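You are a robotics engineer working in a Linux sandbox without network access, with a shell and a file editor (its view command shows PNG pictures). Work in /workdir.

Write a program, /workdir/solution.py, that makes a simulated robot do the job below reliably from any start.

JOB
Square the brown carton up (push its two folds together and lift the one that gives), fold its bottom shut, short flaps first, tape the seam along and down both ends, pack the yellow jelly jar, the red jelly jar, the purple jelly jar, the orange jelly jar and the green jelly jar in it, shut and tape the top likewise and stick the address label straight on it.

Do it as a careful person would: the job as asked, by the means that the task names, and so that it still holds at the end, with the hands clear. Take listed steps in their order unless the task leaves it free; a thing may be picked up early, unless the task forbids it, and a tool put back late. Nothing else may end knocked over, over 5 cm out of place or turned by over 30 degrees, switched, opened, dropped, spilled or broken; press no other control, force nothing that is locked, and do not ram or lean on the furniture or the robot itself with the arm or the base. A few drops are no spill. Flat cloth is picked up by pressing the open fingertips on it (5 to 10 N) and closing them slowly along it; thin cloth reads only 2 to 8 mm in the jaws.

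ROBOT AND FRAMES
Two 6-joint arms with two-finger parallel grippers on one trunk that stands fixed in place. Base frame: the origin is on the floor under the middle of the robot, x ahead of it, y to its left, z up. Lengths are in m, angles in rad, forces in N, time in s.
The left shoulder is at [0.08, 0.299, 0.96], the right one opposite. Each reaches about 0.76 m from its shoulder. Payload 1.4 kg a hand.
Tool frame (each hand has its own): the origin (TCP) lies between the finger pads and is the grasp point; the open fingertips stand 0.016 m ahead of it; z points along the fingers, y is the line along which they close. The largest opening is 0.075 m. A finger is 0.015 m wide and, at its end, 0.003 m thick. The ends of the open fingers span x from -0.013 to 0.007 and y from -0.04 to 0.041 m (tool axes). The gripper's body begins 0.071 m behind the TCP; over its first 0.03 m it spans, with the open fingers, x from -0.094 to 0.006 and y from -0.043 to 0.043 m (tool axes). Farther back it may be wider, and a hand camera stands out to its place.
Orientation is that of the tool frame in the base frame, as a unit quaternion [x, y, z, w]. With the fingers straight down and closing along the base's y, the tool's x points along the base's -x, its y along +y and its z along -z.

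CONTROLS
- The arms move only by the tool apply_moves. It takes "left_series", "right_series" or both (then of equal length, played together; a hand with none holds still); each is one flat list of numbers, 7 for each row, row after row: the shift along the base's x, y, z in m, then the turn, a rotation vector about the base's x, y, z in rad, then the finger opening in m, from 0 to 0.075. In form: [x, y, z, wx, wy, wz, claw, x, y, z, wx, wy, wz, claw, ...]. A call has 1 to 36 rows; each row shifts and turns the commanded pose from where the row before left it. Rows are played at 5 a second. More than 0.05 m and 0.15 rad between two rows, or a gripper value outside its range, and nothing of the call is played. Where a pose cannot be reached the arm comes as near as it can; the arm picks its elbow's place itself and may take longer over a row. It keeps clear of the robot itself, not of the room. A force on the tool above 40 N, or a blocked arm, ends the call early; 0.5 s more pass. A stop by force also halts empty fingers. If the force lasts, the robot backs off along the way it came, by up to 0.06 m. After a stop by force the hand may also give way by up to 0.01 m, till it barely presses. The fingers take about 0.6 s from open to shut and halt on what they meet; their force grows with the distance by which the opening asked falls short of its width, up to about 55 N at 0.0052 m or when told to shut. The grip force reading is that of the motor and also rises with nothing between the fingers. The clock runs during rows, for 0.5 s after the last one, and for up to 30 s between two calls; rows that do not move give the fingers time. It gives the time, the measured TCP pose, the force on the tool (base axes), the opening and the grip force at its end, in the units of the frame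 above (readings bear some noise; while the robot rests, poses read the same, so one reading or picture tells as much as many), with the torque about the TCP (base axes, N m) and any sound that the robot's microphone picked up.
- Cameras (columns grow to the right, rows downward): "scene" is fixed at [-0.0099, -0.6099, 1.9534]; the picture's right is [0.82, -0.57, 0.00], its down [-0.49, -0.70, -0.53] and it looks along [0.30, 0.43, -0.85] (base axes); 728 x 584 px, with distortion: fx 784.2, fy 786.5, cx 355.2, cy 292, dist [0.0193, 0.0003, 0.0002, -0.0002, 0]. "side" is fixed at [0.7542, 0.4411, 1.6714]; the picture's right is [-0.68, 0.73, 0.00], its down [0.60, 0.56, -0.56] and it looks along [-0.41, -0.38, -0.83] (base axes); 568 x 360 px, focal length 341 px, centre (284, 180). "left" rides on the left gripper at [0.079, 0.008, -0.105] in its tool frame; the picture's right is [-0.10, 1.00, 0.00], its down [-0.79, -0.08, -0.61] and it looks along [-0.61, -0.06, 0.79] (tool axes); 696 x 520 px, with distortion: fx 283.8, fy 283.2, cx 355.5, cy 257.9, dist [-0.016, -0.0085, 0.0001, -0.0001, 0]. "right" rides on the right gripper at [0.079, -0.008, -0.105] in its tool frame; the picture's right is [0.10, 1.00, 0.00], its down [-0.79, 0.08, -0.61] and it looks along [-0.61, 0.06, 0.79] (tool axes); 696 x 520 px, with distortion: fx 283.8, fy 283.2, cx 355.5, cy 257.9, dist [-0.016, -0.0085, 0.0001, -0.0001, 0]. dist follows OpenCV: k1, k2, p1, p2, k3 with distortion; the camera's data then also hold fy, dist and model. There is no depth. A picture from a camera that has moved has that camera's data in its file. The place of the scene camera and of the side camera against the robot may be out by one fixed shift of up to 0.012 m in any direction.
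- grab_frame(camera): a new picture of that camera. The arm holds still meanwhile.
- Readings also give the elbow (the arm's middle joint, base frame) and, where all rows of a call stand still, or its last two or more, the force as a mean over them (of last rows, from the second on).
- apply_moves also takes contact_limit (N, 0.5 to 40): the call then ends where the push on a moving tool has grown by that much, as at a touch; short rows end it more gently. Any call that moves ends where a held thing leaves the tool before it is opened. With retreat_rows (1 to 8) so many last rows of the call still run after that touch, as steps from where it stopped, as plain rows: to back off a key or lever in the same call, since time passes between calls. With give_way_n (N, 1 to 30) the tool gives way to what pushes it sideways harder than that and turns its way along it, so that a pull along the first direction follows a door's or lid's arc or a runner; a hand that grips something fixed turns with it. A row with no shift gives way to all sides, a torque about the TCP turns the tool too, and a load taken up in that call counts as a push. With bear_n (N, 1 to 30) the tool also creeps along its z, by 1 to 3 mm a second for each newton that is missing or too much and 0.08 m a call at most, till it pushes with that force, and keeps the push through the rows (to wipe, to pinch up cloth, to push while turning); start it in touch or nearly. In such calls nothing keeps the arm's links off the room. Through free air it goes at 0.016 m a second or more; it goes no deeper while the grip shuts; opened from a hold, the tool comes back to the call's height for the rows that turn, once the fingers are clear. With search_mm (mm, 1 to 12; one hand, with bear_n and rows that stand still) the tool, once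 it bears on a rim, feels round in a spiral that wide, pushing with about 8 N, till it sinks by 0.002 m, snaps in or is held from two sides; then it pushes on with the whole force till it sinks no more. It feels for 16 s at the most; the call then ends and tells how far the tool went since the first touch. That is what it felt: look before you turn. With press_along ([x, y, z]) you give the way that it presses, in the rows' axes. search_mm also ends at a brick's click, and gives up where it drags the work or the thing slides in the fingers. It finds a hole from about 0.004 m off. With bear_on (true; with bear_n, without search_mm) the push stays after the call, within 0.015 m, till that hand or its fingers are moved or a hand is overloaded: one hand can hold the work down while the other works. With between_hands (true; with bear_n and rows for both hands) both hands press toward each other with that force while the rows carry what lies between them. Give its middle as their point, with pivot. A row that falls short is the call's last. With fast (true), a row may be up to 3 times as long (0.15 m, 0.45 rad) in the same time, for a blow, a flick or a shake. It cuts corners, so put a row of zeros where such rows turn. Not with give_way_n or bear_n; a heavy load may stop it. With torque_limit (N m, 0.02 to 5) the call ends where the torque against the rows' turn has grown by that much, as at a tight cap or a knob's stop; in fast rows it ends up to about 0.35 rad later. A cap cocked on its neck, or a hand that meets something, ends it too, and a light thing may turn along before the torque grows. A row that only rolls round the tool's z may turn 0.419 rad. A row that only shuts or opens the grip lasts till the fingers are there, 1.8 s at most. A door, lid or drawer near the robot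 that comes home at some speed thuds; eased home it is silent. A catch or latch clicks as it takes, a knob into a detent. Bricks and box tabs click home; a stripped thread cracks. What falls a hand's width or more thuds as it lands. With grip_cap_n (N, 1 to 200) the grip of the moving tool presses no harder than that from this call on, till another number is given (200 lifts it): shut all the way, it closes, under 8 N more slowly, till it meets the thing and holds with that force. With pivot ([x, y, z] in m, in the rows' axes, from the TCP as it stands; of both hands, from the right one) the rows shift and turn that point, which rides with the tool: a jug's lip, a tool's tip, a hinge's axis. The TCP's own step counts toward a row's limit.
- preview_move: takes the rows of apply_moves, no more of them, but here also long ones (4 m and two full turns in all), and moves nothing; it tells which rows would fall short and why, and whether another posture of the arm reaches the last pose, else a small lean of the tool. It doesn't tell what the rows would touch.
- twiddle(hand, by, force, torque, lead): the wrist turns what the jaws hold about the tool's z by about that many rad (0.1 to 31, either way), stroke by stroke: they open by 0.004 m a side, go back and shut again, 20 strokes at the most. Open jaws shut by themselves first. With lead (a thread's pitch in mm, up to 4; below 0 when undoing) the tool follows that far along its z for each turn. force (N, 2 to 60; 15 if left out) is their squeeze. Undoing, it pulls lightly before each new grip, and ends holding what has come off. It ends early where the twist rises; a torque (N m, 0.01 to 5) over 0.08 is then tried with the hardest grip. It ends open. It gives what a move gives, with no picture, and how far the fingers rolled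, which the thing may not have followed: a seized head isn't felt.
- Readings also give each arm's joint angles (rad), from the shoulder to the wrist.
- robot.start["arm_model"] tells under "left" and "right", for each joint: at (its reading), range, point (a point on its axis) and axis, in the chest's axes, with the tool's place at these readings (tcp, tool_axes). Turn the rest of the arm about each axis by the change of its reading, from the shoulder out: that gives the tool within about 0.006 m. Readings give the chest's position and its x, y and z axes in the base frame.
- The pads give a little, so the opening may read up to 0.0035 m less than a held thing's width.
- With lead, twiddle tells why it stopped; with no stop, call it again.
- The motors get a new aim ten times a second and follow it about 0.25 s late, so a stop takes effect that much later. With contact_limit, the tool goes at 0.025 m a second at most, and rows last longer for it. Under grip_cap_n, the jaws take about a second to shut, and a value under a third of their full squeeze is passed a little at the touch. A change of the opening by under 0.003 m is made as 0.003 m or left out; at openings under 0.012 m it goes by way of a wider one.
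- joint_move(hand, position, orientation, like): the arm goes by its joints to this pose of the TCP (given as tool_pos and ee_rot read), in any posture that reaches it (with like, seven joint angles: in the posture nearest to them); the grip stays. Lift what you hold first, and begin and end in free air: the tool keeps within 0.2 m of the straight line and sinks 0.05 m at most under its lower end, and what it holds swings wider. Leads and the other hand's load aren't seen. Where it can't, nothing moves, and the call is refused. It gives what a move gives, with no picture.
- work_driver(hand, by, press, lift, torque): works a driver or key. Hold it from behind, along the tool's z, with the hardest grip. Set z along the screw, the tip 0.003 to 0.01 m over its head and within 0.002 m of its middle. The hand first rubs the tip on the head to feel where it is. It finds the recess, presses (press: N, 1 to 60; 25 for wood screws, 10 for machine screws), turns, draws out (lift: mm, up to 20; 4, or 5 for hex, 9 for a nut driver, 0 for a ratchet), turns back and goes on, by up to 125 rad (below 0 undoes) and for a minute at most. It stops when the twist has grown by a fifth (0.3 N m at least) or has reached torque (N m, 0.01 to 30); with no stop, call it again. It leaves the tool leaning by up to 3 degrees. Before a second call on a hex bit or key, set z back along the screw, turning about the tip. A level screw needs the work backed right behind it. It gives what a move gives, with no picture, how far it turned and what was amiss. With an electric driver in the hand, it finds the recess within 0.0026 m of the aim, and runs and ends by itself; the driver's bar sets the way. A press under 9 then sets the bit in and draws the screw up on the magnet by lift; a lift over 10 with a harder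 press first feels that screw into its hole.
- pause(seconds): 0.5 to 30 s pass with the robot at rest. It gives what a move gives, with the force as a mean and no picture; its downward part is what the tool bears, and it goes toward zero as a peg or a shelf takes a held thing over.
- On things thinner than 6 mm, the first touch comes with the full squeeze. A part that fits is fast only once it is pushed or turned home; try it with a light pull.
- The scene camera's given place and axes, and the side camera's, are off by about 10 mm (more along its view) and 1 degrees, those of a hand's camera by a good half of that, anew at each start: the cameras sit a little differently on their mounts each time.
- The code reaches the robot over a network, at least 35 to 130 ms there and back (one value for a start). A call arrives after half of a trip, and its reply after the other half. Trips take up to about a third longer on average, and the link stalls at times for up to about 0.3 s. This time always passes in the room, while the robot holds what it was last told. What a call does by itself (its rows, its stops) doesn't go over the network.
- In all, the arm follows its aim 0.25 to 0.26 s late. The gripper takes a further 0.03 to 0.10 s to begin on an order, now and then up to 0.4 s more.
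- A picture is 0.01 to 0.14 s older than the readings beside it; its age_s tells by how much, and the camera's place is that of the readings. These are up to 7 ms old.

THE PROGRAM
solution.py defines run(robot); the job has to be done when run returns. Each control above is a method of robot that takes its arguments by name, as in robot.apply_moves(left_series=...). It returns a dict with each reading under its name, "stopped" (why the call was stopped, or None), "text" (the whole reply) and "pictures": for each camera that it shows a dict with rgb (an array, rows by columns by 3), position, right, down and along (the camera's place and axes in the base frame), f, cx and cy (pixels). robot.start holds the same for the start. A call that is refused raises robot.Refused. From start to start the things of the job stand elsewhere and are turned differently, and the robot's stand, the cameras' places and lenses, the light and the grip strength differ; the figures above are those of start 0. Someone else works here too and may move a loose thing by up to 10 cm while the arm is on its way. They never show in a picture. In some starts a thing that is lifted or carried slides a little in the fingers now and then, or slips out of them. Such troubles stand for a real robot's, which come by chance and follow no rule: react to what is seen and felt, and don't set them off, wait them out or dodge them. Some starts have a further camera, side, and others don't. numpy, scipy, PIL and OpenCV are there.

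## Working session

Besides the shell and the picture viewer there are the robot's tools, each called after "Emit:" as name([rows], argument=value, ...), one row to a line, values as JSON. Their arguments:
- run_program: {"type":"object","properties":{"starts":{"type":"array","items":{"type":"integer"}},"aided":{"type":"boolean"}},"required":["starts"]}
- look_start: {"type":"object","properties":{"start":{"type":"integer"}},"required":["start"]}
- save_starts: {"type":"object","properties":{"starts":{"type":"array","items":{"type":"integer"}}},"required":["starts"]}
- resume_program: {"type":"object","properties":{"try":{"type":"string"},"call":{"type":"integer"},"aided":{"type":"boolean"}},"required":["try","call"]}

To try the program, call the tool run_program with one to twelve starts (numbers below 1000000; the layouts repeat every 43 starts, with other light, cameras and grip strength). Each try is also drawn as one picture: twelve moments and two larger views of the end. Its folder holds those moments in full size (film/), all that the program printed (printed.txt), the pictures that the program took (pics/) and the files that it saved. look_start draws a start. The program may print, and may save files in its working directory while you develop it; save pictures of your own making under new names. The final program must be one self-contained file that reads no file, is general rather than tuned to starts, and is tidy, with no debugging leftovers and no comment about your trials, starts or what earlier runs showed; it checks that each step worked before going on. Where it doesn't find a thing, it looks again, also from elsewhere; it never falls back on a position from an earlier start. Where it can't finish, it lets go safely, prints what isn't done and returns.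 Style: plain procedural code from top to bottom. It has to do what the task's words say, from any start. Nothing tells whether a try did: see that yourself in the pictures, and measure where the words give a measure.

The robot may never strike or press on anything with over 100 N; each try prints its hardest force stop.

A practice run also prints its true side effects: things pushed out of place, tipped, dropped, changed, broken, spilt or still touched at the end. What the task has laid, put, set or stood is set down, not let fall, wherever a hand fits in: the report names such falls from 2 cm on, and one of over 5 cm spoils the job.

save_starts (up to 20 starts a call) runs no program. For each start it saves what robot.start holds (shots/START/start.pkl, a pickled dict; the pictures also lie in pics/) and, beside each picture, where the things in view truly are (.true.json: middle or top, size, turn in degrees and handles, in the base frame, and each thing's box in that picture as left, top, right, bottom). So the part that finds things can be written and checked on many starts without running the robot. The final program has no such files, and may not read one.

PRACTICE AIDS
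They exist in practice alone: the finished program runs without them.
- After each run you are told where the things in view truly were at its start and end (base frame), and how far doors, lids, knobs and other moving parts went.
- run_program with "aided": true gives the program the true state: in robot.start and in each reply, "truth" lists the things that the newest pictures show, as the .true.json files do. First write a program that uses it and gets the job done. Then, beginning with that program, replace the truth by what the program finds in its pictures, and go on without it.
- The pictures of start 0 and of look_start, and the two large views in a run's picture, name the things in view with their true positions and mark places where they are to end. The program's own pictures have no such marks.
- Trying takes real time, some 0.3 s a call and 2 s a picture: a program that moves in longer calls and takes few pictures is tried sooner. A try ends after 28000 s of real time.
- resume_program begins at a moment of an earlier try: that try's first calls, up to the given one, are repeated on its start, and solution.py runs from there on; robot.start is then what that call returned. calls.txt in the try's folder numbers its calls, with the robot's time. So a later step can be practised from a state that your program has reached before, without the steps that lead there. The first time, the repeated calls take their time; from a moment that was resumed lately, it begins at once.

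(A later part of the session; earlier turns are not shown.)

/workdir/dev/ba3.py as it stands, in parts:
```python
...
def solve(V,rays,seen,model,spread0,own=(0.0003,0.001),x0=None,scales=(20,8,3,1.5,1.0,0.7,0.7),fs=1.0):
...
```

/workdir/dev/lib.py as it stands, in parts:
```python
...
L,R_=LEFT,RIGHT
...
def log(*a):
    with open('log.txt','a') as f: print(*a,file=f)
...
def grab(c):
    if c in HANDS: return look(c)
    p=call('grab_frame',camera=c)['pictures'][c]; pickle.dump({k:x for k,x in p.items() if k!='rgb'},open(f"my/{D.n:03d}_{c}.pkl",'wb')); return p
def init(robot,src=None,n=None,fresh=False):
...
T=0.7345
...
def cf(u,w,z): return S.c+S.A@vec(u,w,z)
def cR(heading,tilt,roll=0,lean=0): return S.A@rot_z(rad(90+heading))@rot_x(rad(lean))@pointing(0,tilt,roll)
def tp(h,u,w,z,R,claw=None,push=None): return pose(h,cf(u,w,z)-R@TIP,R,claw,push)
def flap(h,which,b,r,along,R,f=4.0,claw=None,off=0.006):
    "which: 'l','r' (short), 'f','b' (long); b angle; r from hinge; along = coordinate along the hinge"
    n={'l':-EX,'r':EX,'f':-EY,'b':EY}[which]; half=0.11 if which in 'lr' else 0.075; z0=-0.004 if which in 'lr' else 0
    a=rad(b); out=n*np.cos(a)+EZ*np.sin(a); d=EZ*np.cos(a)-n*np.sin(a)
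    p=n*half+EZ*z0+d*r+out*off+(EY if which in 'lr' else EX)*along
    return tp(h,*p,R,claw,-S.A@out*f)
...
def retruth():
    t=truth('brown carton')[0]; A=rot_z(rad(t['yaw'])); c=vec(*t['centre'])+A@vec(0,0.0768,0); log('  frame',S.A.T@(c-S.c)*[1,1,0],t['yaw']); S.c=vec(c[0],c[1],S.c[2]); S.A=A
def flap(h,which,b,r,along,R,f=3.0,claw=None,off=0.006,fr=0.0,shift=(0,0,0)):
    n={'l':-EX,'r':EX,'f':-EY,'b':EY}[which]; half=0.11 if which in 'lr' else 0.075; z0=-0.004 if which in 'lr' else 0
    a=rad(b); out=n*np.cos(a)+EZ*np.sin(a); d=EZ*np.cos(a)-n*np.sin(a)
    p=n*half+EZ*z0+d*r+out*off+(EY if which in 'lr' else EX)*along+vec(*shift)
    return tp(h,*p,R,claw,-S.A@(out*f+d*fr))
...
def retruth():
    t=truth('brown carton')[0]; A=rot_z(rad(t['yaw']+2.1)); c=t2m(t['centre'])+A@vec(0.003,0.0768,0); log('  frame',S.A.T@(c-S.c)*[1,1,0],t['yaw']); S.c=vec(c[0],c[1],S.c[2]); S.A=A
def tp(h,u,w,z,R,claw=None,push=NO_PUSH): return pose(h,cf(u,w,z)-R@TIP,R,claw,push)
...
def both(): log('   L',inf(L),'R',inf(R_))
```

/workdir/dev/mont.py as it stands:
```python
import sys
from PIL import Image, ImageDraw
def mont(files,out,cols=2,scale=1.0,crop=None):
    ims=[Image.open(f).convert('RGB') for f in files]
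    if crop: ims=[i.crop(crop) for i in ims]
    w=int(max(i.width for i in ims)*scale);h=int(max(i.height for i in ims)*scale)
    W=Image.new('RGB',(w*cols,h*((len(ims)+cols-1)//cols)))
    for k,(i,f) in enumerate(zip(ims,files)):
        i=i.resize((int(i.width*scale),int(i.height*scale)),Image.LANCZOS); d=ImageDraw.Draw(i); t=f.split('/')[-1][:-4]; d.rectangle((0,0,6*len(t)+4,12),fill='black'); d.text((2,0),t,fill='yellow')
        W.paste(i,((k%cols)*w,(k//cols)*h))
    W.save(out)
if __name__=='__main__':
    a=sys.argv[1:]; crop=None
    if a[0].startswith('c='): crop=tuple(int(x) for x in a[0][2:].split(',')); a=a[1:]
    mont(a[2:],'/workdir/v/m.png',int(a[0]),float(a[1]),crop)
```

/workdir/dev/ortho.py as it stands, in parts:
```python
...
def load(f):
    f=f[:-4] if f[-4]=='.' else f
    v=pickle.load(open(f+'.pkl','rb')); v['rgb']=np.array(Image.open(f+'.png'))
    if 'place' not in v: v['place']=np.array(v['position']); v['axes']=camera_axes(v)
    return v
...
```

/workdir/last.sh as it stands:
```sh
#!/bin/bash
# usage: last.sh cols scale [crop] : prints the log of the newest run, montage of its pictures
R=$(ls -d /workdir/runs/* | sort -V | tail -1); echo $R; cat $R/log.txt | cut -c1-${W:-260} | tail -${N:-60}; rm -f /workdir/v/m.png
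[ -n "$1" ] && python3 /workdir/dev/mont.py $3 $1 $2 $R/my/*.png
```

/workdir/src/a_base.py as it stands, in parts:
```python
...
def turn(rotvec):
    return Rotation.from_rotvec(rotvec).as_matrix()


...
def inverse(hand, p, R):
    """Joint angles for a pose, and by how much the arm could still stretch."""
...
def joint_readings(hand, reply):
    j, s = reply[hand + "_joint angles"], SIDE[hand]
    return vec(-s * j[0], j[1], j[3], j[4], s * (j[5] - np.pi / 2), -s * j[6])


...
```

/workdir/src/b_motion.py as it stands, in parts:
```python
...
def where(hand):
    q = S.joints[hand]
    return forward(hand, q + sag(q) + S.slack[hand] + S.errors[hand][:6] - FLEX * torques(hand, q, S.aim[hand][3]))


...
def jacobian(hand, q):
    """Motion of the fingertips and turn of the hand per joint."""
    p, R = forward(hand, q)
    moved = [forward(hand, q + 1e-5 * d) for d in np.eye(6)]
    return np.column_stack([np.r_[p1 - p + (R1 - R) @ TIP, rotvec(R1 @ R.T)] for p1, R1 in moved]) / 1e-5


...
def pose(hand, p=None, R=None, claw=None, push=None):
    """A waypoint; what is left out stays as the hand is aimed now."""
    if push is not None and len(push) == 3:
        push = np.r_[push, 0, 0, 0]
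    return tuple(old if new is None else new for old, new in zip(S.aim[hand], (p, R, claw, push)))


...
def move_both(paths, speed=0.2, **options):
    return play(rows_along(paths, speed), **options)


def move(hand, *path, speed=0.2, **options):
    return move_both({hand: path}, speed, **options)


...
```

```bash
cd /workdir; ./last.sh 3 1.5 c=150,0,450,250
```

```text
/workdir/runs/043_start17
#57 [96] L[0.464 0.123 0.981] e[1 -4 -5] r1 F[3 -1 1] o0 g43 C[0.363 0.081 0.866] y-128 t90 bb:-4 bw:93 fb:-1 ft:2 lb:62 rb:96 rt:1 rw:87
#58 [98] L[0.427 0.095 0.982] e[3 -1 -2] r1 F[2 -1 -1] o75 g0 C[0.363 0.081 0.866] y-128 t90 bb:-4 bw:93 fb:-1 ft:2 lb:62 rb:96 rt:1 rw:87
#59 [100] L[0.407 0.073 0.946] e[0 2 -5] r1 F[2 0 2] o75 g0 C[0.363 0.081 0.866] y-128 t90 bb:-4 bw:93 fb:-1 ft:2 lb:73 rb:96 rt:1 rw:87
#60 [101] L[0.405 0.07 0.929] e[2 4 1] r1 F[0 2 3] o75 g1 C[0.364 0.081 0.866] y-128 t90 bb:-4 bw:93 fb:-1 ft:2 lb:87 rb:99 rt:1 rw:87
#61 [102] L[0.405 0.07 0.92 ] e[2 5 -1] r1 F[2 0 4] o75 g0 C[0.363 0.081 0.866] y-128 t90 bb:-4 bw:93 fb:-1 ft:2 lb:95 rb:100 rt:1 rw:87
#62 [104] R[0.347 -0.068 0.96 ] e[0 3 0] r0 F[1 1 1] o0 g43 C[0.363 0.081 0.866] y-128 t90 bb:-4 bw:93 fb:-1 ft:2 lb:95 lt:-1 rb:94 rw:87
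   L [-0.006 -0.03  -0.007] R [ 0.127 -0.002  0.04 ]
  frame [ 0.001 -0.001 -0.   ] -128.0
#63 [107] R[0.461 -0.086 0.978] e[-1 1 0] r1 F[0 1 1] o0 g42 C[0.363 0.081 0.866] y-128 t90 bb:-4 bw:93 fb:-1 ft:2 lb:95 lt:-1 rb:94 rw:87
#64 [109] R[0.432 -0.074 0.974] e[-7 -3 -10] r3 F[-1 -5 1] o0 g43 L[0.404 0.07 0.918] e[3 5 -3] r1 F[0 3 4] o75 g0 C[0.362 0.083 0.866] y-130 t90 bb:11 bw:93 fb:-1 ft:1 lb:97 lt:-1 rb:91 rw:87
   L [-0.006 -0.029 -0.009] R [0.082 0.071 0.053]
#65 [110] R[0.423 -0.07 0.973] e[-1 -10 -8] r2 F[3 -4 4] o0 g42 L[0.404 0.071 0.916] e[2 6 -5] r2 F[-2 3 3] o74 g0 C[0.36 0.085 0.866] y-131 t90 bb:16 bw:92 fb:-1 ft:2 lb:97 lt:-1 rb:90 rw:88
   L [-0.007 -0.03  -0.01 ] R [0.083 0.062 0.051]
#66 [112] R[0.416 -0.062 0.968] e[6 -13 -4] r2 F[4 -5 6] o0 g43 L[0.402 0.073 0.915] e[0 8 -6] r2 F[-1 3 2] o74 g0 C[0.358 0.088 0.866] y-132 t90 bb:21 bw:92 fb:-1 ft:3 lb:98 lt:-1 rb:89 rw:88
   L [-0.007 -0.033 -0.011] R [0.082 0.052 0.047]
#67 [113] R[0.414 -0.058 0.963] e[13 -15 2] r4 F[2 -5 6] o0 g43 L[0.401 0.073 0.915] e[0 8 -6] r2 F[0 1 3] o74 g0 C[0.357 0.089 0.866] y-132 t90 bb:26 bw:92 fb:-1 ft:4 lb:98 lt:-1 rb:89 rw:88
   L [-0.007 -0.034 -0.011] R [0.08  0.048 0.043]
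#69 [117] R[0.385 -0.042 0.919] e[-5 -7 -8] r3 F[0 -1 4] o0 g43 L[0.372 0.089 1.021] e[3 0 -5] r1 F[0 0 -1] o75 g0 C[0.35 0.123 0.866] y-150 t90 bb:7 bt:-1 bw:90 fb:-1 ft:1 lb:69 rb:66 rt:1 rw:90
   L [-0.002 -0.066  0.095] R [ 0.084  0.015 -0.003]
```

View /workdir/v/m.png

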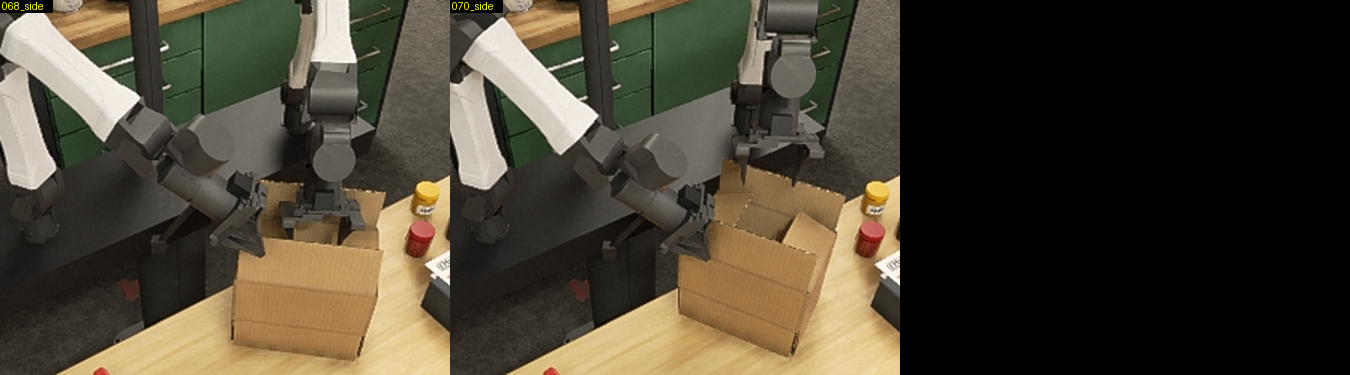

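```bash
cd /workdir; cat >> dev/lib.py <<'E'
def fold(h,which,angles,r,along,R,f,brace=None,fr=2.0,fmax=12,shift=(0,0,0)):
    n={'l':-EX,'r':EX,'f':-EY,'b':EY}[which]
    for b in angles:
        off=0.006+max(0,0.007*(1-b/40)); out=S.A@(n*np.cos(rad(b))+EZ*np.sin(rad(b)))
        w=flap(h,which,b,r,along,R,f=f,fr=fr*np.cos(rad(b)),off=off,shift=shift); paths={h:[w]}
        if brace: paths.update(brace(w))
        move_both(paths,speed=0.04); lag=(where(h)[0]-w[0])@out; f=np.clip(f+200*lag,1,fmax); log('    lag',round(lag*1000),'f',round(f,1))
    return f
E
cat > solution.py <<'E'
import sys; sys.path.insert(0,'/workdir/dev')
from lib import *
@main
def run(robot):
    init(robot,'043',63)
    Q=cR(90,55,0); R=cR(0,25,0); W=-0.028; U=0.068
    def brace(w):
        F=-w[3][:3]*[1,1,0]*0.8; M=np.cross(w[0]-cf(0,W,0),F)[2]
        return {L:[tp(L,0,W,-0.005,R,push=np.r_[F-4.5*EZ,0,0,M])]}
    f=fold(R_,'b',(8,16,26,38,50,62),0.064,U,Q,4,brace); both()
    grab('side')
    move_both({R_:[flap(R_,'b',a,0.064,U,Q,f=f*np.sin(rad(a)),fr=f*np.cos(rad(a))) for a in (65,75,88)],L:[tp(L,0,W,0.01,R),tp(L,0,W-0.02,0.05,R),tp(L,0,W-0.04,0.10,R)]},speed=0.04); both()
    grab('side')
E
```

```text
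(no output)
```

Emit:
resume_program(try="runs/043_start17", call=63, aided=true)

```text
start 17: the program ran to its end; ended at 119 s after 9 calls; force stops 0; side effects: pc carton back bottom is still touched; picture: runs/044_start17/film.png
truly, at the start (base frame, m): brown carton middle [0.445, 0.085, 0.742], turned -90.0 degrees; jelly jar middle [0.331, 0.439, 0.772], turned 65.0 degrees; brown carton inside top [0.4, 0.085, 0.818], turned -90.0 degrees; jelly jar middle [0.409, 0.342, 0.772], turned -115.0 degrees; jelly jar middle [0.426, 0.441, 0.772], turned -154.0 degrees; jelly jar middle [0.51, -0.43, 0.772], turned -110.0 degrees; jelly jar middle [0.369, -0.496, 0.772], turned 27.0 degrees; address label middle [0.54, 0.305, 0.815], turned -90.0 degrees; red tape gun middle [0.489, -0.303, 0.769], turned 5.0 degrees; parcel twine middle [0.61, -0.49, 0.778], turned -90.0 degrees; brown carton right bottom flap middle [0.36, -0.1, 0.744], turned to -0.0 degrees (shut 90.0, open 0.0); gift tag box middle [0.57, 0.535, 0.755], turned -82.0 degrees; brown carton right wall middle [0.445, -0.1, 0.744], turned to 2.0 degrees (shut 90.0, open 0.0); brown carton back bottom flap middle [0.356, -0.065, 0.751], turned to 0.0 degrees (shut 90.0, open 0.0); brown carton back wall middle [0.445, -0.065, 0.751], turned to 178.0 degrees (shut 90.0, open 0.0); label feeder middle [0.566, 0.305, 0.777], turned -90.0 degrees
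truly, at the end (base frame, m): brown carton middle [0.351, 0.128, 0.866], turned -156.0 degrees; jelly jar middle [0.331, 0.439, 0.772], turned 65.0 degrees; jelly jar middle [0.409, 0.342, 0.772], turned -115.0 degrees; jelly jar middle [0.426, 0.441, 0.772], turned -154.0 degrees; jelly jar middle [0.51, -0.43, 0.772], turned -110.0 degrees; jelly jar middle [0.369, -0.496, 0.772], turned 27.0 degrees; address label middle [0.54, 0.305, 0.815], turned -90.0 degrees; brown carton back wall middle [0.415, -0.011, 0.866], turned to 89.8 degrees (shut 90.0, open 0.0); brown carton front bottom flap middle [0.351, 0.129, 0.955], turned to -1.3 degrees (shut 90.0, open 0.0); brown carton right wall middle [0.281, 0.012, 0.866], turned to 90.2 degrees (shut 90.0, open 0.0); brown carton right bottom flap middle [0.314, 0.027, 0.926], turned to 70.8 degrees (shut 90.0, open 0.0); brown carton back bottom flap middle [0.413, -0.006, 0.955], turned to 8.8 degrees (shut 90.0, open 0.0); brown carton left bottom flap middle [0.452, 0.089, 0.924], turned to 73.8 degrees (shut 90.0, open 0.0); brown carton back top flap middle [0.415, -0.012, 0.778], turned to -1.0 degrees (shut 90.0, open 0.0); brown carton right top flap middle [0.282, 0.013, 0.782], turned to 1.3 degrees (shut 90.0, open 0.0); brown carton left wall middle [0.485, 0.105, 0.866], turned to 90.2 degrees (shut 90.0, open 0.0)
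truly, parts that move: brown carton right bottom flap turns from 90 (shut) to 0 (open) degrees: -0 at the start, -0 to 99.5 on the way, 70.8 at the end; brown carton right wall turns from 90 (shut) to 0 (open) degrees: 2 at the start, 2 to 90.2 on the way, 90.2 at the end; brown carton back bottom flap turns from 90 (shut) to 0 (open) degrees: 0 at the start, -4.2 to 28.7 on the way, 8.8 at the end; brown carton back wall turns from 90 (shut) to 0 (open) degrees: 178 at the start, 89.8 to 178 on the way, 89.8 at the end; brown carton left bottom flap turns from 90 (shut) to 0 (open) degrees: 103.5 at the start, 61.7 to 103.9 on the way, 73.8 at the end; brown carton front bottom flap turns from 90 (shut) to 0 (open) degrees: -1.4 at the start, -1.4 to -1.3 on the way, -1.3 at the end; brown carton left top flap turns from 90 (shut) to 0 (open) degrees: -1.3 at the start, -1.3 to -1.3 on the way, -1.3 at the end; brown carton right top flap turns from 90 (shut) to 0 (open) degrees: 1.3 at the start, 1.3 to 1.3 on the way, 1.3 at the end
```

```bash
cd /workdir; ./last.sh 3 1.5 c=150,0,450,250
```

```text
/workdir/runs/044_start17
#64 [109] fold R[0.433 -0.07 0.972] e[-12 -3 -14] r4 F[3 -3 3] o0 g43 L[0.406 0.071 0.916] e[4 6 -5] r2 F[0 1 4] o74 g0 C[0.361 0.085 0.866] y-130 t90 bb:12 bw:91 fb:-1 ft:2 lb:98 lt:-1 rb:89 rw:89
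    lag -9 f 2.1
#65 [110] fold R[0.433 -0.069 0.972] e[-4 -9 -13] r3 F[1 -3 3] o0 g44 L[0.404 0.073 0.915] e[3 7 -6] r2 F[2 0 4] o74 g0 C[0.36 0.085 0.866] y-130 t90 bb:12 bw:91 fb:-1 ft:3 lb:98 lt:-1 rb:90 rw:89
    lag -2 f 1.8
#66 [111] fold R[0.429 -0.067 0.972] e[3 -14 -10] r3 F[1 -3 3] o0 g43 L[0.402 0.074 0.915] e[1 9 -6] r2 F[2 -1 4] o75 g0 C[0.357 0.088 0.866] y-130 t90 bb:12 bw:91 fb:-1 ft:5 lb:99 lt:-1 rb:90 rw:89
    lag 5 f 2.8
#67 [112] fold R[0.421 -0.059 0.969] e[6 -14 -6] r3 F[3 -6 5] o0 g43 L[0.4 0.076 0.914] e[-2 11 -7] r3 F[-2 4 2] o74 g0 C[0.354 0.09 0.866] y-131 t90 bb:17 bw:91 fb:-1 ft:7 lb:100 lt:-1 rb:90 rw:89
    lag 7 f 4.1
#68 [113] fold R[0.415 -0.053 0.965] e[9 -14 -2] r3 F[4 -5 5] o0 g44 L[0.398 0.077 0.913] e[-3 12 -8] r3 F[2 0 5] o74 g0 C[0.353 0.091 0.866] y-131 t90 bb:25 bw:91 fb:-1 ft:8 lb:100 lt:-1 rb:91 rw:89
    lag 9 f 5.9
#69 [114] fold R[0.414 -0.049 0.959] e[14 -15 3] r4 F[4 -5 7] o0 g43 L[0.397 0.078 0.913] e[-5 13 -8] r4 F[2 0 5] o74 g0 C[0.351 0.093 0.866] y-131 t90 bb:29 bw:91 fb:-1 ft:10 lb:100 lt:-1 rb:91 rw:89
    lag 12 f 8.3
   L [-0.008 -0.04  -0.013] R [0.072 0.043 0.038]
#71 [118] R[0.362 -0.053 0.882] e[-29 -25 -47] r12 F[0 0 1] o0 g43 L[0.372 0.09 1.022] e[3 1 -4] r1 F[-2 3 -3] o75 g0 C[0.351 0.128 0.866] y-156 t90 bb:9 bt:-1 bw:90 fb:-1 ft:1 lb:74 rb:71 rt:1 rw:90
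   L [-0.003 -0.066  0.096] R [ 0.108  0.002 -0.041]
```

View /workdir/v/m.png

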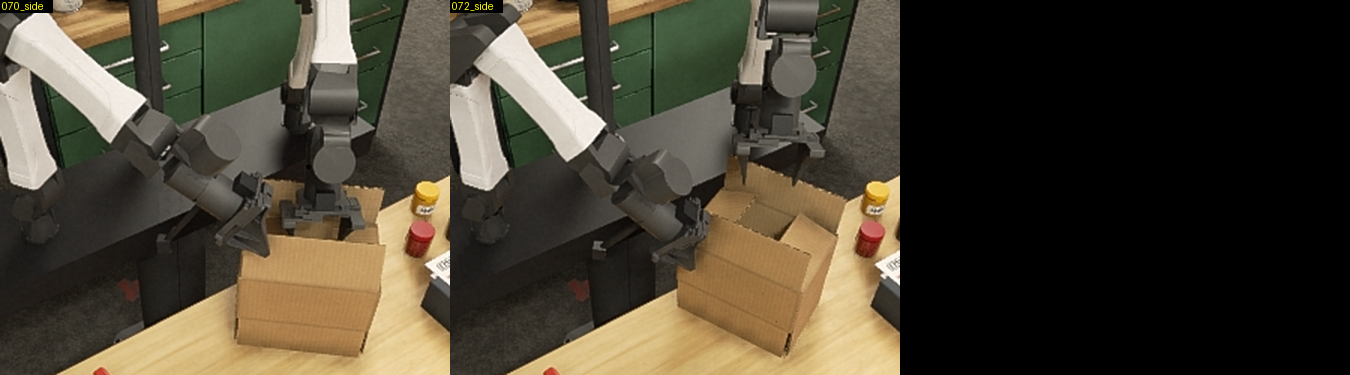

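```bash
cd /workdir; cat > /tmp/p.py <<'E'
import sys; sys.path.insert(0,'/workdir/dev')
from lib import *
hist={}
f=open('/workdir/runs/044_start17/hist.pkl','rb')
try:
    while 1: k,v=pickle.load(f); hist[k]=v
except EOFError: pass
f=open('/workdir/runs/044_start17/replies.pkl','rb')
try:
    while 1:
        n,c,r=pickle.load(f); vars(S).update(pickle.loads(hist[n])); S.reply=r
        for h in HANDS:
            q=joint_readings(h,r); qc=inverse(h,*c[h])[0]; J=jacobian(h,q); W=np.linalg.solve(J.T,STIFFNESS*(qc-q))
            print(n,h[0],'aimpush',S.A.T@S.aim[h][3][:3],'spring',S.A.T@W[:3],W[3:],'read',-S.A.T@r[h+'_ft_force'],-np.array(r[h+'_torque']))
except EOFError: pass
E
python3 /tmp/p.py | sed 's/  */ /g' | sort -k2,2 -s
```

```text
64 l aimpush [-0. 2.948 -4.5 ] spring [ 2.011 1.196 -3.859] [-0.095 -0.472 0.22 ] read [ 0.9 1.145 -3.8 ] [-0.03 -0.08 0.02]
65 l aimpush [ 0. 1.194 -4.5 ] spring [ 2.081 0.104 -3.608] [-0.018 -0.356 0.085] read [ 1.371 -1.723 -3.8 ] [-0.03 -0.02 0.07]
66 l aimpush [-0. 0.654 -4.5 ] spring [ 2.218 -0.177 -3.734] [-0.032 -0.381 0.087] read [-0.173 -1.977 -3.8 ] [-0.05 0.02 -0.06]
67 l aimpush [-0. 0.983 -4.5 ] spring [ 2.404 -0.021 -4.27 ] [-0.143 -0.554 0.186] read [ 1.811 4.15 -1.5 ] [0.04 0.03 0.12]
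68 l aimpush [-0. 1.336 -4.5 ] spring [ 2.385 1.097 -3.956] [-0.045 -0.408 0.208] read [ 1.357 -1.363 -4.6 ] [-0.09 -0.01 0.09]
69 l aimpush [ 0. 1.544 -4.5 ] spring [ 2.616 0.39 -4.774] [-0.22 -0.728 0.237] read [ 0.88 -1.215 -4.9 ] [-0.13 -0.05 0.04]
71 l aimpush [0. 0. 0.] spring [ 2.39 -0.705 0.839] [ 0.263 -0.344 0.183] read [1.168 2.821 2.9 ] [-0.02 0.02 -0.05]
64 r aimpush [-0. -3.685 -2.518] spring [-4.455 -3.182 -0.902] [-0.63 0.388 -0.1 ] read [-0.369 -4.094 -2.6 ] [-0.04 0.06 -0.14]
65 r aimpush [ 0. -1.492 -2.428] spring [-1.694 -4.732 -2.328] [-0.112 -0.535 -0.461] read [-2.05 -2.966 -2.6 ] [ 0.01 -0.09 -0.05]
66 r aimpush [ 0. -0.818 -2.399] spring [-3.256 -5.518 -2.239] [-0.403 -0.353 -0.542] read [-2.087 -2.745 -2.7 ] [-0.03 -0.05 -0.1 ]
67 r aimpush [-0. -1.229 -2.96 ] spring [-2.406 -6.577 -4.382] [-0.049 -0.646 -0.605] read [-2.813 -5.493 -4.7 ] [-0. -0.16 -0.16]
68 r aimpush [ 0. -1.67 -3.99] spring [-3.393 -6.974 -6.207] [-0.137 -0.525 -0.573] read [-2.124 -6.105 -5.1 ] [ 0.02 -0.05 -0.11]
69 r aimpush [-0. -1.929 -5.629] spring [-2.139 -7.227 -8.911] [ 0.216 -0.672 -0.384] read [-1.498 -5.775 -6.8 ] [-0.04 0.03 -0.06]
71 r aimpush [-0. 0. -8.305] spring [-3.601 -0.832 -1.641] [-0.59 0.279 -0.091] read [ 0.14 -0.022 -1.4 ] [-0. -0.04 0.01]
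```

```bash
cd /workdir; cat >> dev/lib.py <<'E'
def about(w,point,spin,push=NO_PUSH,claw=None):
    Q=turn(spin); return point+Q@(w[0]-point),Q@w[1],w[2] if claw is None else claw,np.r_[push,0,0,0][:6]
def firm(*hands,gain=0.7,lim=0.2):
    for h in hands:
        miss=inverse(h,*S.aim[h][:2])[0]-inverse(h,*where(h))[0]; S.trim[h]=np.clip(S.trim[h]+gain*miss,-lim*vec(.2,.2,.2,1,1,1),lim*vec(.2,.2,.2,1,1,1))
E
cat > solution.py <<'E'
import sys; sys.path.insert(0,'/workdir/dev')
from lib import *
@main
def run(robot):
    init(robot,'043',62)
    retruth()
    Q=cR(90,70,0); R=cR(0,25,0); W=-0.028
    g=pose(R_,cf(0.088,0.078,0.052),Q,0.04,NO_PUSH)
    move(R_,tp(R_,0.15,0.02,0.06,Q,0.04),pose(R_,g[0]-Q[:,2]*0.06,Q,0.04),g,speed=0.08); grab(R_)
    go(R_,claw=0.0); move(R_,pose(R_)); g=pose(R_,*where(R_)); both()
    u=S.A[:,0]
    for b in (15,30,45,60):
        move(R_,about(g,cf(0,0.075,0),u*rad(b),np.r_[-2*EZ,u*(0.35-0.1*np.sin(rad(b)))]),speed=0.04); both()
    grab('side')
    move(L,tp(L,0,W,0.01,R),tp(L,0,W-0.02,0.05,R),tp(L,0,W-0.04,0.10,R),speed=0.05); both()
    grab('side'); grab(L)
E
```

```text
(no output)
```

Emit:
resume_program(try="runs/043_start17", call=62, aided=true)

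```text
start 17: the program ran to its end; ended at 119 s after 12 calls; force stops 0; side effects: pc carton back bottom is still touched; picture: runs/045_start17/film.png
truly, at the start (base frame, m): brown carton middle [0.445, 0.085, 0.742], turned -90.0 degrees; jelly jar middle [0.331, 0.439, 0.772], turned 65.0 degrees; brown carton inside top [0.4, 0.085, 0.818], turned -90.0 degrees; jelly jar middle [0.409, 0.342, 0.772], turned -115.0 degrees; jelly jar middle [0.426, 0.441, 0.772], turned -154.0 degrees; jelly jar middle [0.51, -0.43, 0.772], turned -110.0 degrees; jelly jar middle [0.369, -0.496, 0.772], turned 27.0 degrees; address label middle [0.54, 0.305, 0.815], turned -90.0 degrees; red tape gun middle [0.489, -0.303, 0.769], turned 5.0 degrees; parcel twine middle [0.61, -0.49, 0.778], turned -90.0 degrees; brown carton right bottom flap middle [0.36, -0.1, 0.744], turned to -0.0 degrees (shut 90.0, open 0.0); gift tag box middle [0.57, 0.535, 0.755], turned -82.0 degrees; brown carton right wall middle [0.445, -0.1, 0.744], turned to 2.0 degrees (shut 90.0, open 0.0); brown carton back bottom flap middle [0.356, -0.065, 0.751], turned to 0.0 degrees (shut 90.0, open 0.0); brown carton back wall middle [0.445, -0.065, 0.751], turned to 178.0 degrees (shut 90.0, open 0.0); label feeder middle [0.566, 0.305, 0.777], turned -90.0 degrees
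truly, at the end (base frame, m): brown carton middle [0.363, 0.081, 0.866], turned -128.0 degrees; jelly jar middle [0.331, 0.439, 0.772], turned 65.0 degrees; brown carton inside top [0.423, 0.034, 0.911], turned -128.0 degrees; jelly jar middle [0.409, 0.342, 0.772], turned -115.0 degrees; jelly jar middle [0.426, 0.441, 0.772], turned -154.0 degrees; jelly jar middle [0.51, -0.43, 0.772], turned -110.0 degrees; jelly jar middle [0.369, -0.496, 0.772], turned 27.0 degrees; address label middle [0.54, 0.305, 0.815], turned -90.0 degrees; brown carton right bottom flap middle [0.376, -0.028, 0.914], turned to 88.9 degrees (shut 90.0, open 0.0); brown carton front bottom flap middle [0.362, 0.082, 0.955], turned to -1.4 degrees (shut 90.0, open 0.0); brown carton right wall middle [0.352, -0.057, 0.866], turned to 87.4 degrees (shut 90.0, open 0.0); brown carton back bottom flap middle [0.454, 0.001, 0.937], turned to 59.0 degrees (shut 90.0, open 0.0); brown carton back wall middle [0.479, -0.019, 0.866], turned to 92.6 degrees (shut 90.0, open 0.0); brown carton left bottom flap middle [0.466, 0.09, 0.916], turned to 86.2 degrees (shut 90.0, open 0.0); brown carton right top flap middle [0.352, -0.056, 0.782], turned to 1.3 degrees (shut 90.0, open 0.0); brown carton back top flap middle [0.479, -0.019, 0.778], turned to 0.5 degrees (shut 90.0, open 0.0)
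truly, parts that move: brown carton right bottom flap turns from 90 (shut) to 0 (open) degrees: -0 at the start, -0 to 99.5 on the way, 88.9 at the end; brown carton right wall turns from 90 (shut) to 0 (open) degrees: 2 at the start, 2 to 87.6 on the way, 87.4 at the end; brown carton back bottom flap turns from 90 (shut) to 0 (open) degrees: 0 at the start, -4.2 to 59 on the way, 59 at the end; brown carton back wall turns from 90 (shut) to 0 (open) degrees: 178 at the start, 92.4 to 178 on the way, 92.6 at the end; brown carton left bottom flap turns from 90 (shut) to 0 (open) degrees: 103.5 at the start, 61.7 to 103.9 on the way, 86.2 at the end; brown carton front bottom flap turns from 90 (shut) to 0 (open) degrees: -1.4 at the start, -1.4 to -1.4 on the way, -1.4 at the end; brown carton left top flap turns from 90 (shut) to 0 (open) degrees: -1.3 at the start, -1.3 to -1.3 on the way, -1.3 at the end; brown carton right top flap turns from 90 (shut) to 0 (open) degrees: 1.3 at the start, 1.3 to 1.3 on the way, 1.3 at the end
```

```bash
cd /workdir; ./last.sh 2 0.8
```

```text
/workdir/runs/045_start17
  frame [ 0.  0. -0.] -128.0
#63 [107] R[0.437 -0.073 0.96 ] e[-4 0 -3] r1 F[-1 0 1] o40 g0 C[0.363 0.081 0.866] y-128 t90 bb:-4 bw:93 fb:-1 ft:2 lb:95 lt:-1 rb:94 rw:87
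#65 [108] R[0.44 -0.073 0.962] e[-2 -1 -1] r0 F[-1 -1 0] o3 g56 C[0.362 0.082 0.866] y-128 t90 bb:-0 bw:92 fb:-1 ft:2 lb:96 lw:88 rb:93 rw:88
#66 [109] R[0.439 -0.073 0.962] e[-2 -1 -1] r0 F[-2 -2 0] o3 g56 C[0.362 0.082 0.866] y-128 t90 bb:-0 bw:92 fb:-1 ft:2 lb:96 lw:88 rb:93 rw:88
   L [-0.006 -0.031 -0.008] R [0.075 0.077 0.045]
#67 [111] R[0.431 -0.067 0.96 ] e[2 -2 -1] r0 F[1 -1 4] o3 g56 C[0.363 0.082 0.866] y-128 t90 bb:14 bw:92 fb:-1 ft:2 lb:96 lw:88 rb:93 rw:88
   L [-0.006 -0.03  -0.008] R [0.075 0.068 0.043]
#68 [112] R[0.421 -0.06 0.957] e[2 -1 0] r1 F[0 -2 3] o3 g56 C[0.363 0.082 0.867] y-128 t90 bb:29 bw:92 fb:-1 ft:2 lb:96 lw:88 rb:93 rw:88
   L [-0.006 -0.03  -0.008] R [0.075 0.056 0.04 ]
#69 [114] R[0.411 -0.053 0.948] e[1 -2 -1] r1 F[0 -2 4] o3 g56 C[0.363 0.082 0.866] y-128 t90 bb:44 bw:92 fb:-1 ft:2 lb:96 lw:88 rb:92 rw:88
   L [-0.006 -0.03  -0.008] R [0.076 0.046 0.032]
#70 [115] R[0.404 -0.047 0.938] e[0 0 -1] r0 F[0 -1 4] o3 g56 C[0.363 0.081 0.866] y-128 t90 bb:59 bw:93 fb:-1 ft:1 lb:96 lw:87 rb:92 rw:87
   L [-0.006 -0.029 -0.008] R [0.075 0.038 0.023]
#72 [119] L[0.371 0.089 1.022] e[2 1 -4] r1 F[-3 2 -2] o75 g0 C[0.363 0.081 0.866] y-128 t90 bb:59 bt:0 bw:93 fb:-1 lb:86 rb:89 rt:1 rw:87
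   L [-0.002 -0.067  0.096] R [0.075 0.038 0.023]
```

View /workdir/v/m.png

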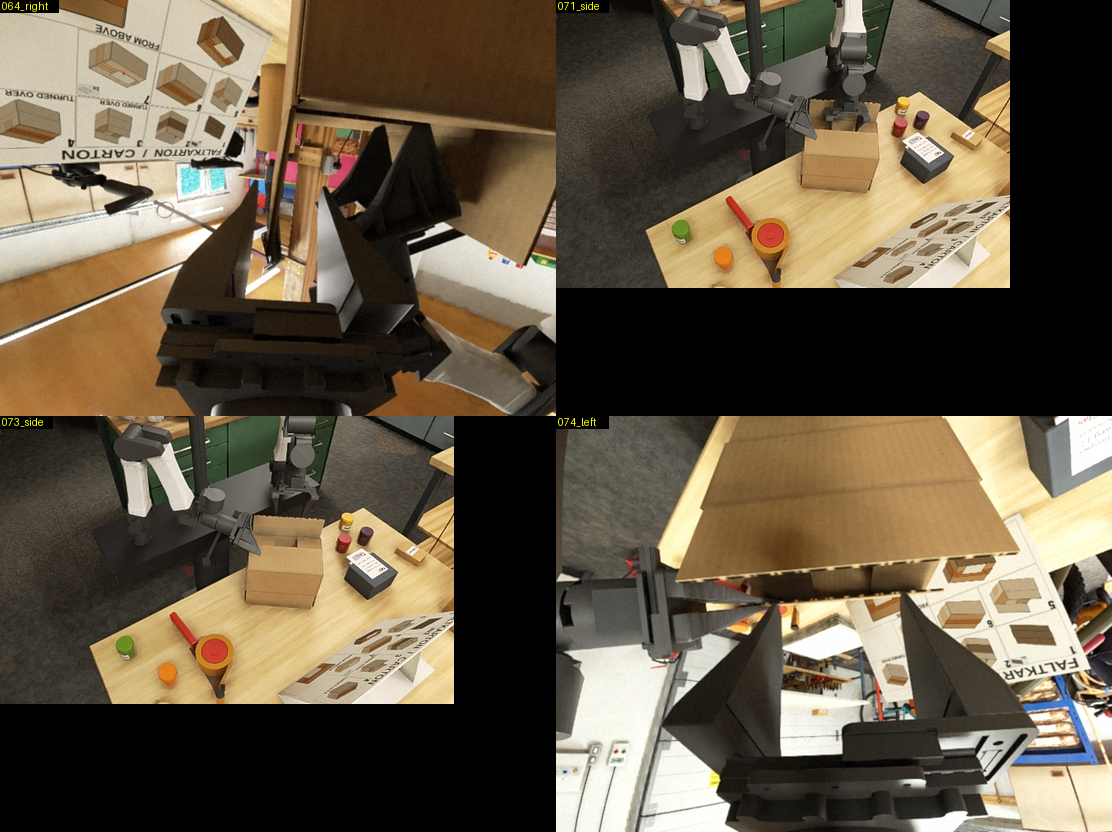

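```bash
cd /workdir; wc -l src/*.py dev/*.py solution.py; cat last.sh
```

```text
  238 src/a_base.py
  218 src/b_motion.py
   65 dev/ba.py
   69 dev/ba3.py
   22 dev/cam.py
   33 dev/fit.py
   48 dev/gauge.py
   62 dev/geo.py
   22 dev/gunk.py
   44 dev/kin.py
   15 dev/kp.py
  138 dev/lib.py
   93 dev/lib0.py
   15 dev/mont.py
   27 dev/ortho.py
   13 dev/resid.py
   16 dev/t1.py
   19 dev/t2.py
   11 dev/t3.py
   14 dev/t4.py
   28 dev/t5.py
   16 solution.py
 1226 total
#!/bin/bash
# usage: last.sh cols scale [crop] : prints the log of the newest run, montage of its pictures
R=$(ls -d /workdir/runs/* | sort -V | tail -1); echo $R; cat $R/log.txt | cut -c1-${W:-260} | tail -${N:-60}; rm -f /workdir/v/m.png
[ -n "$1" ] && python3 /workdir/dev/mont.py $3 $1 $2 $R/my/*.png
```

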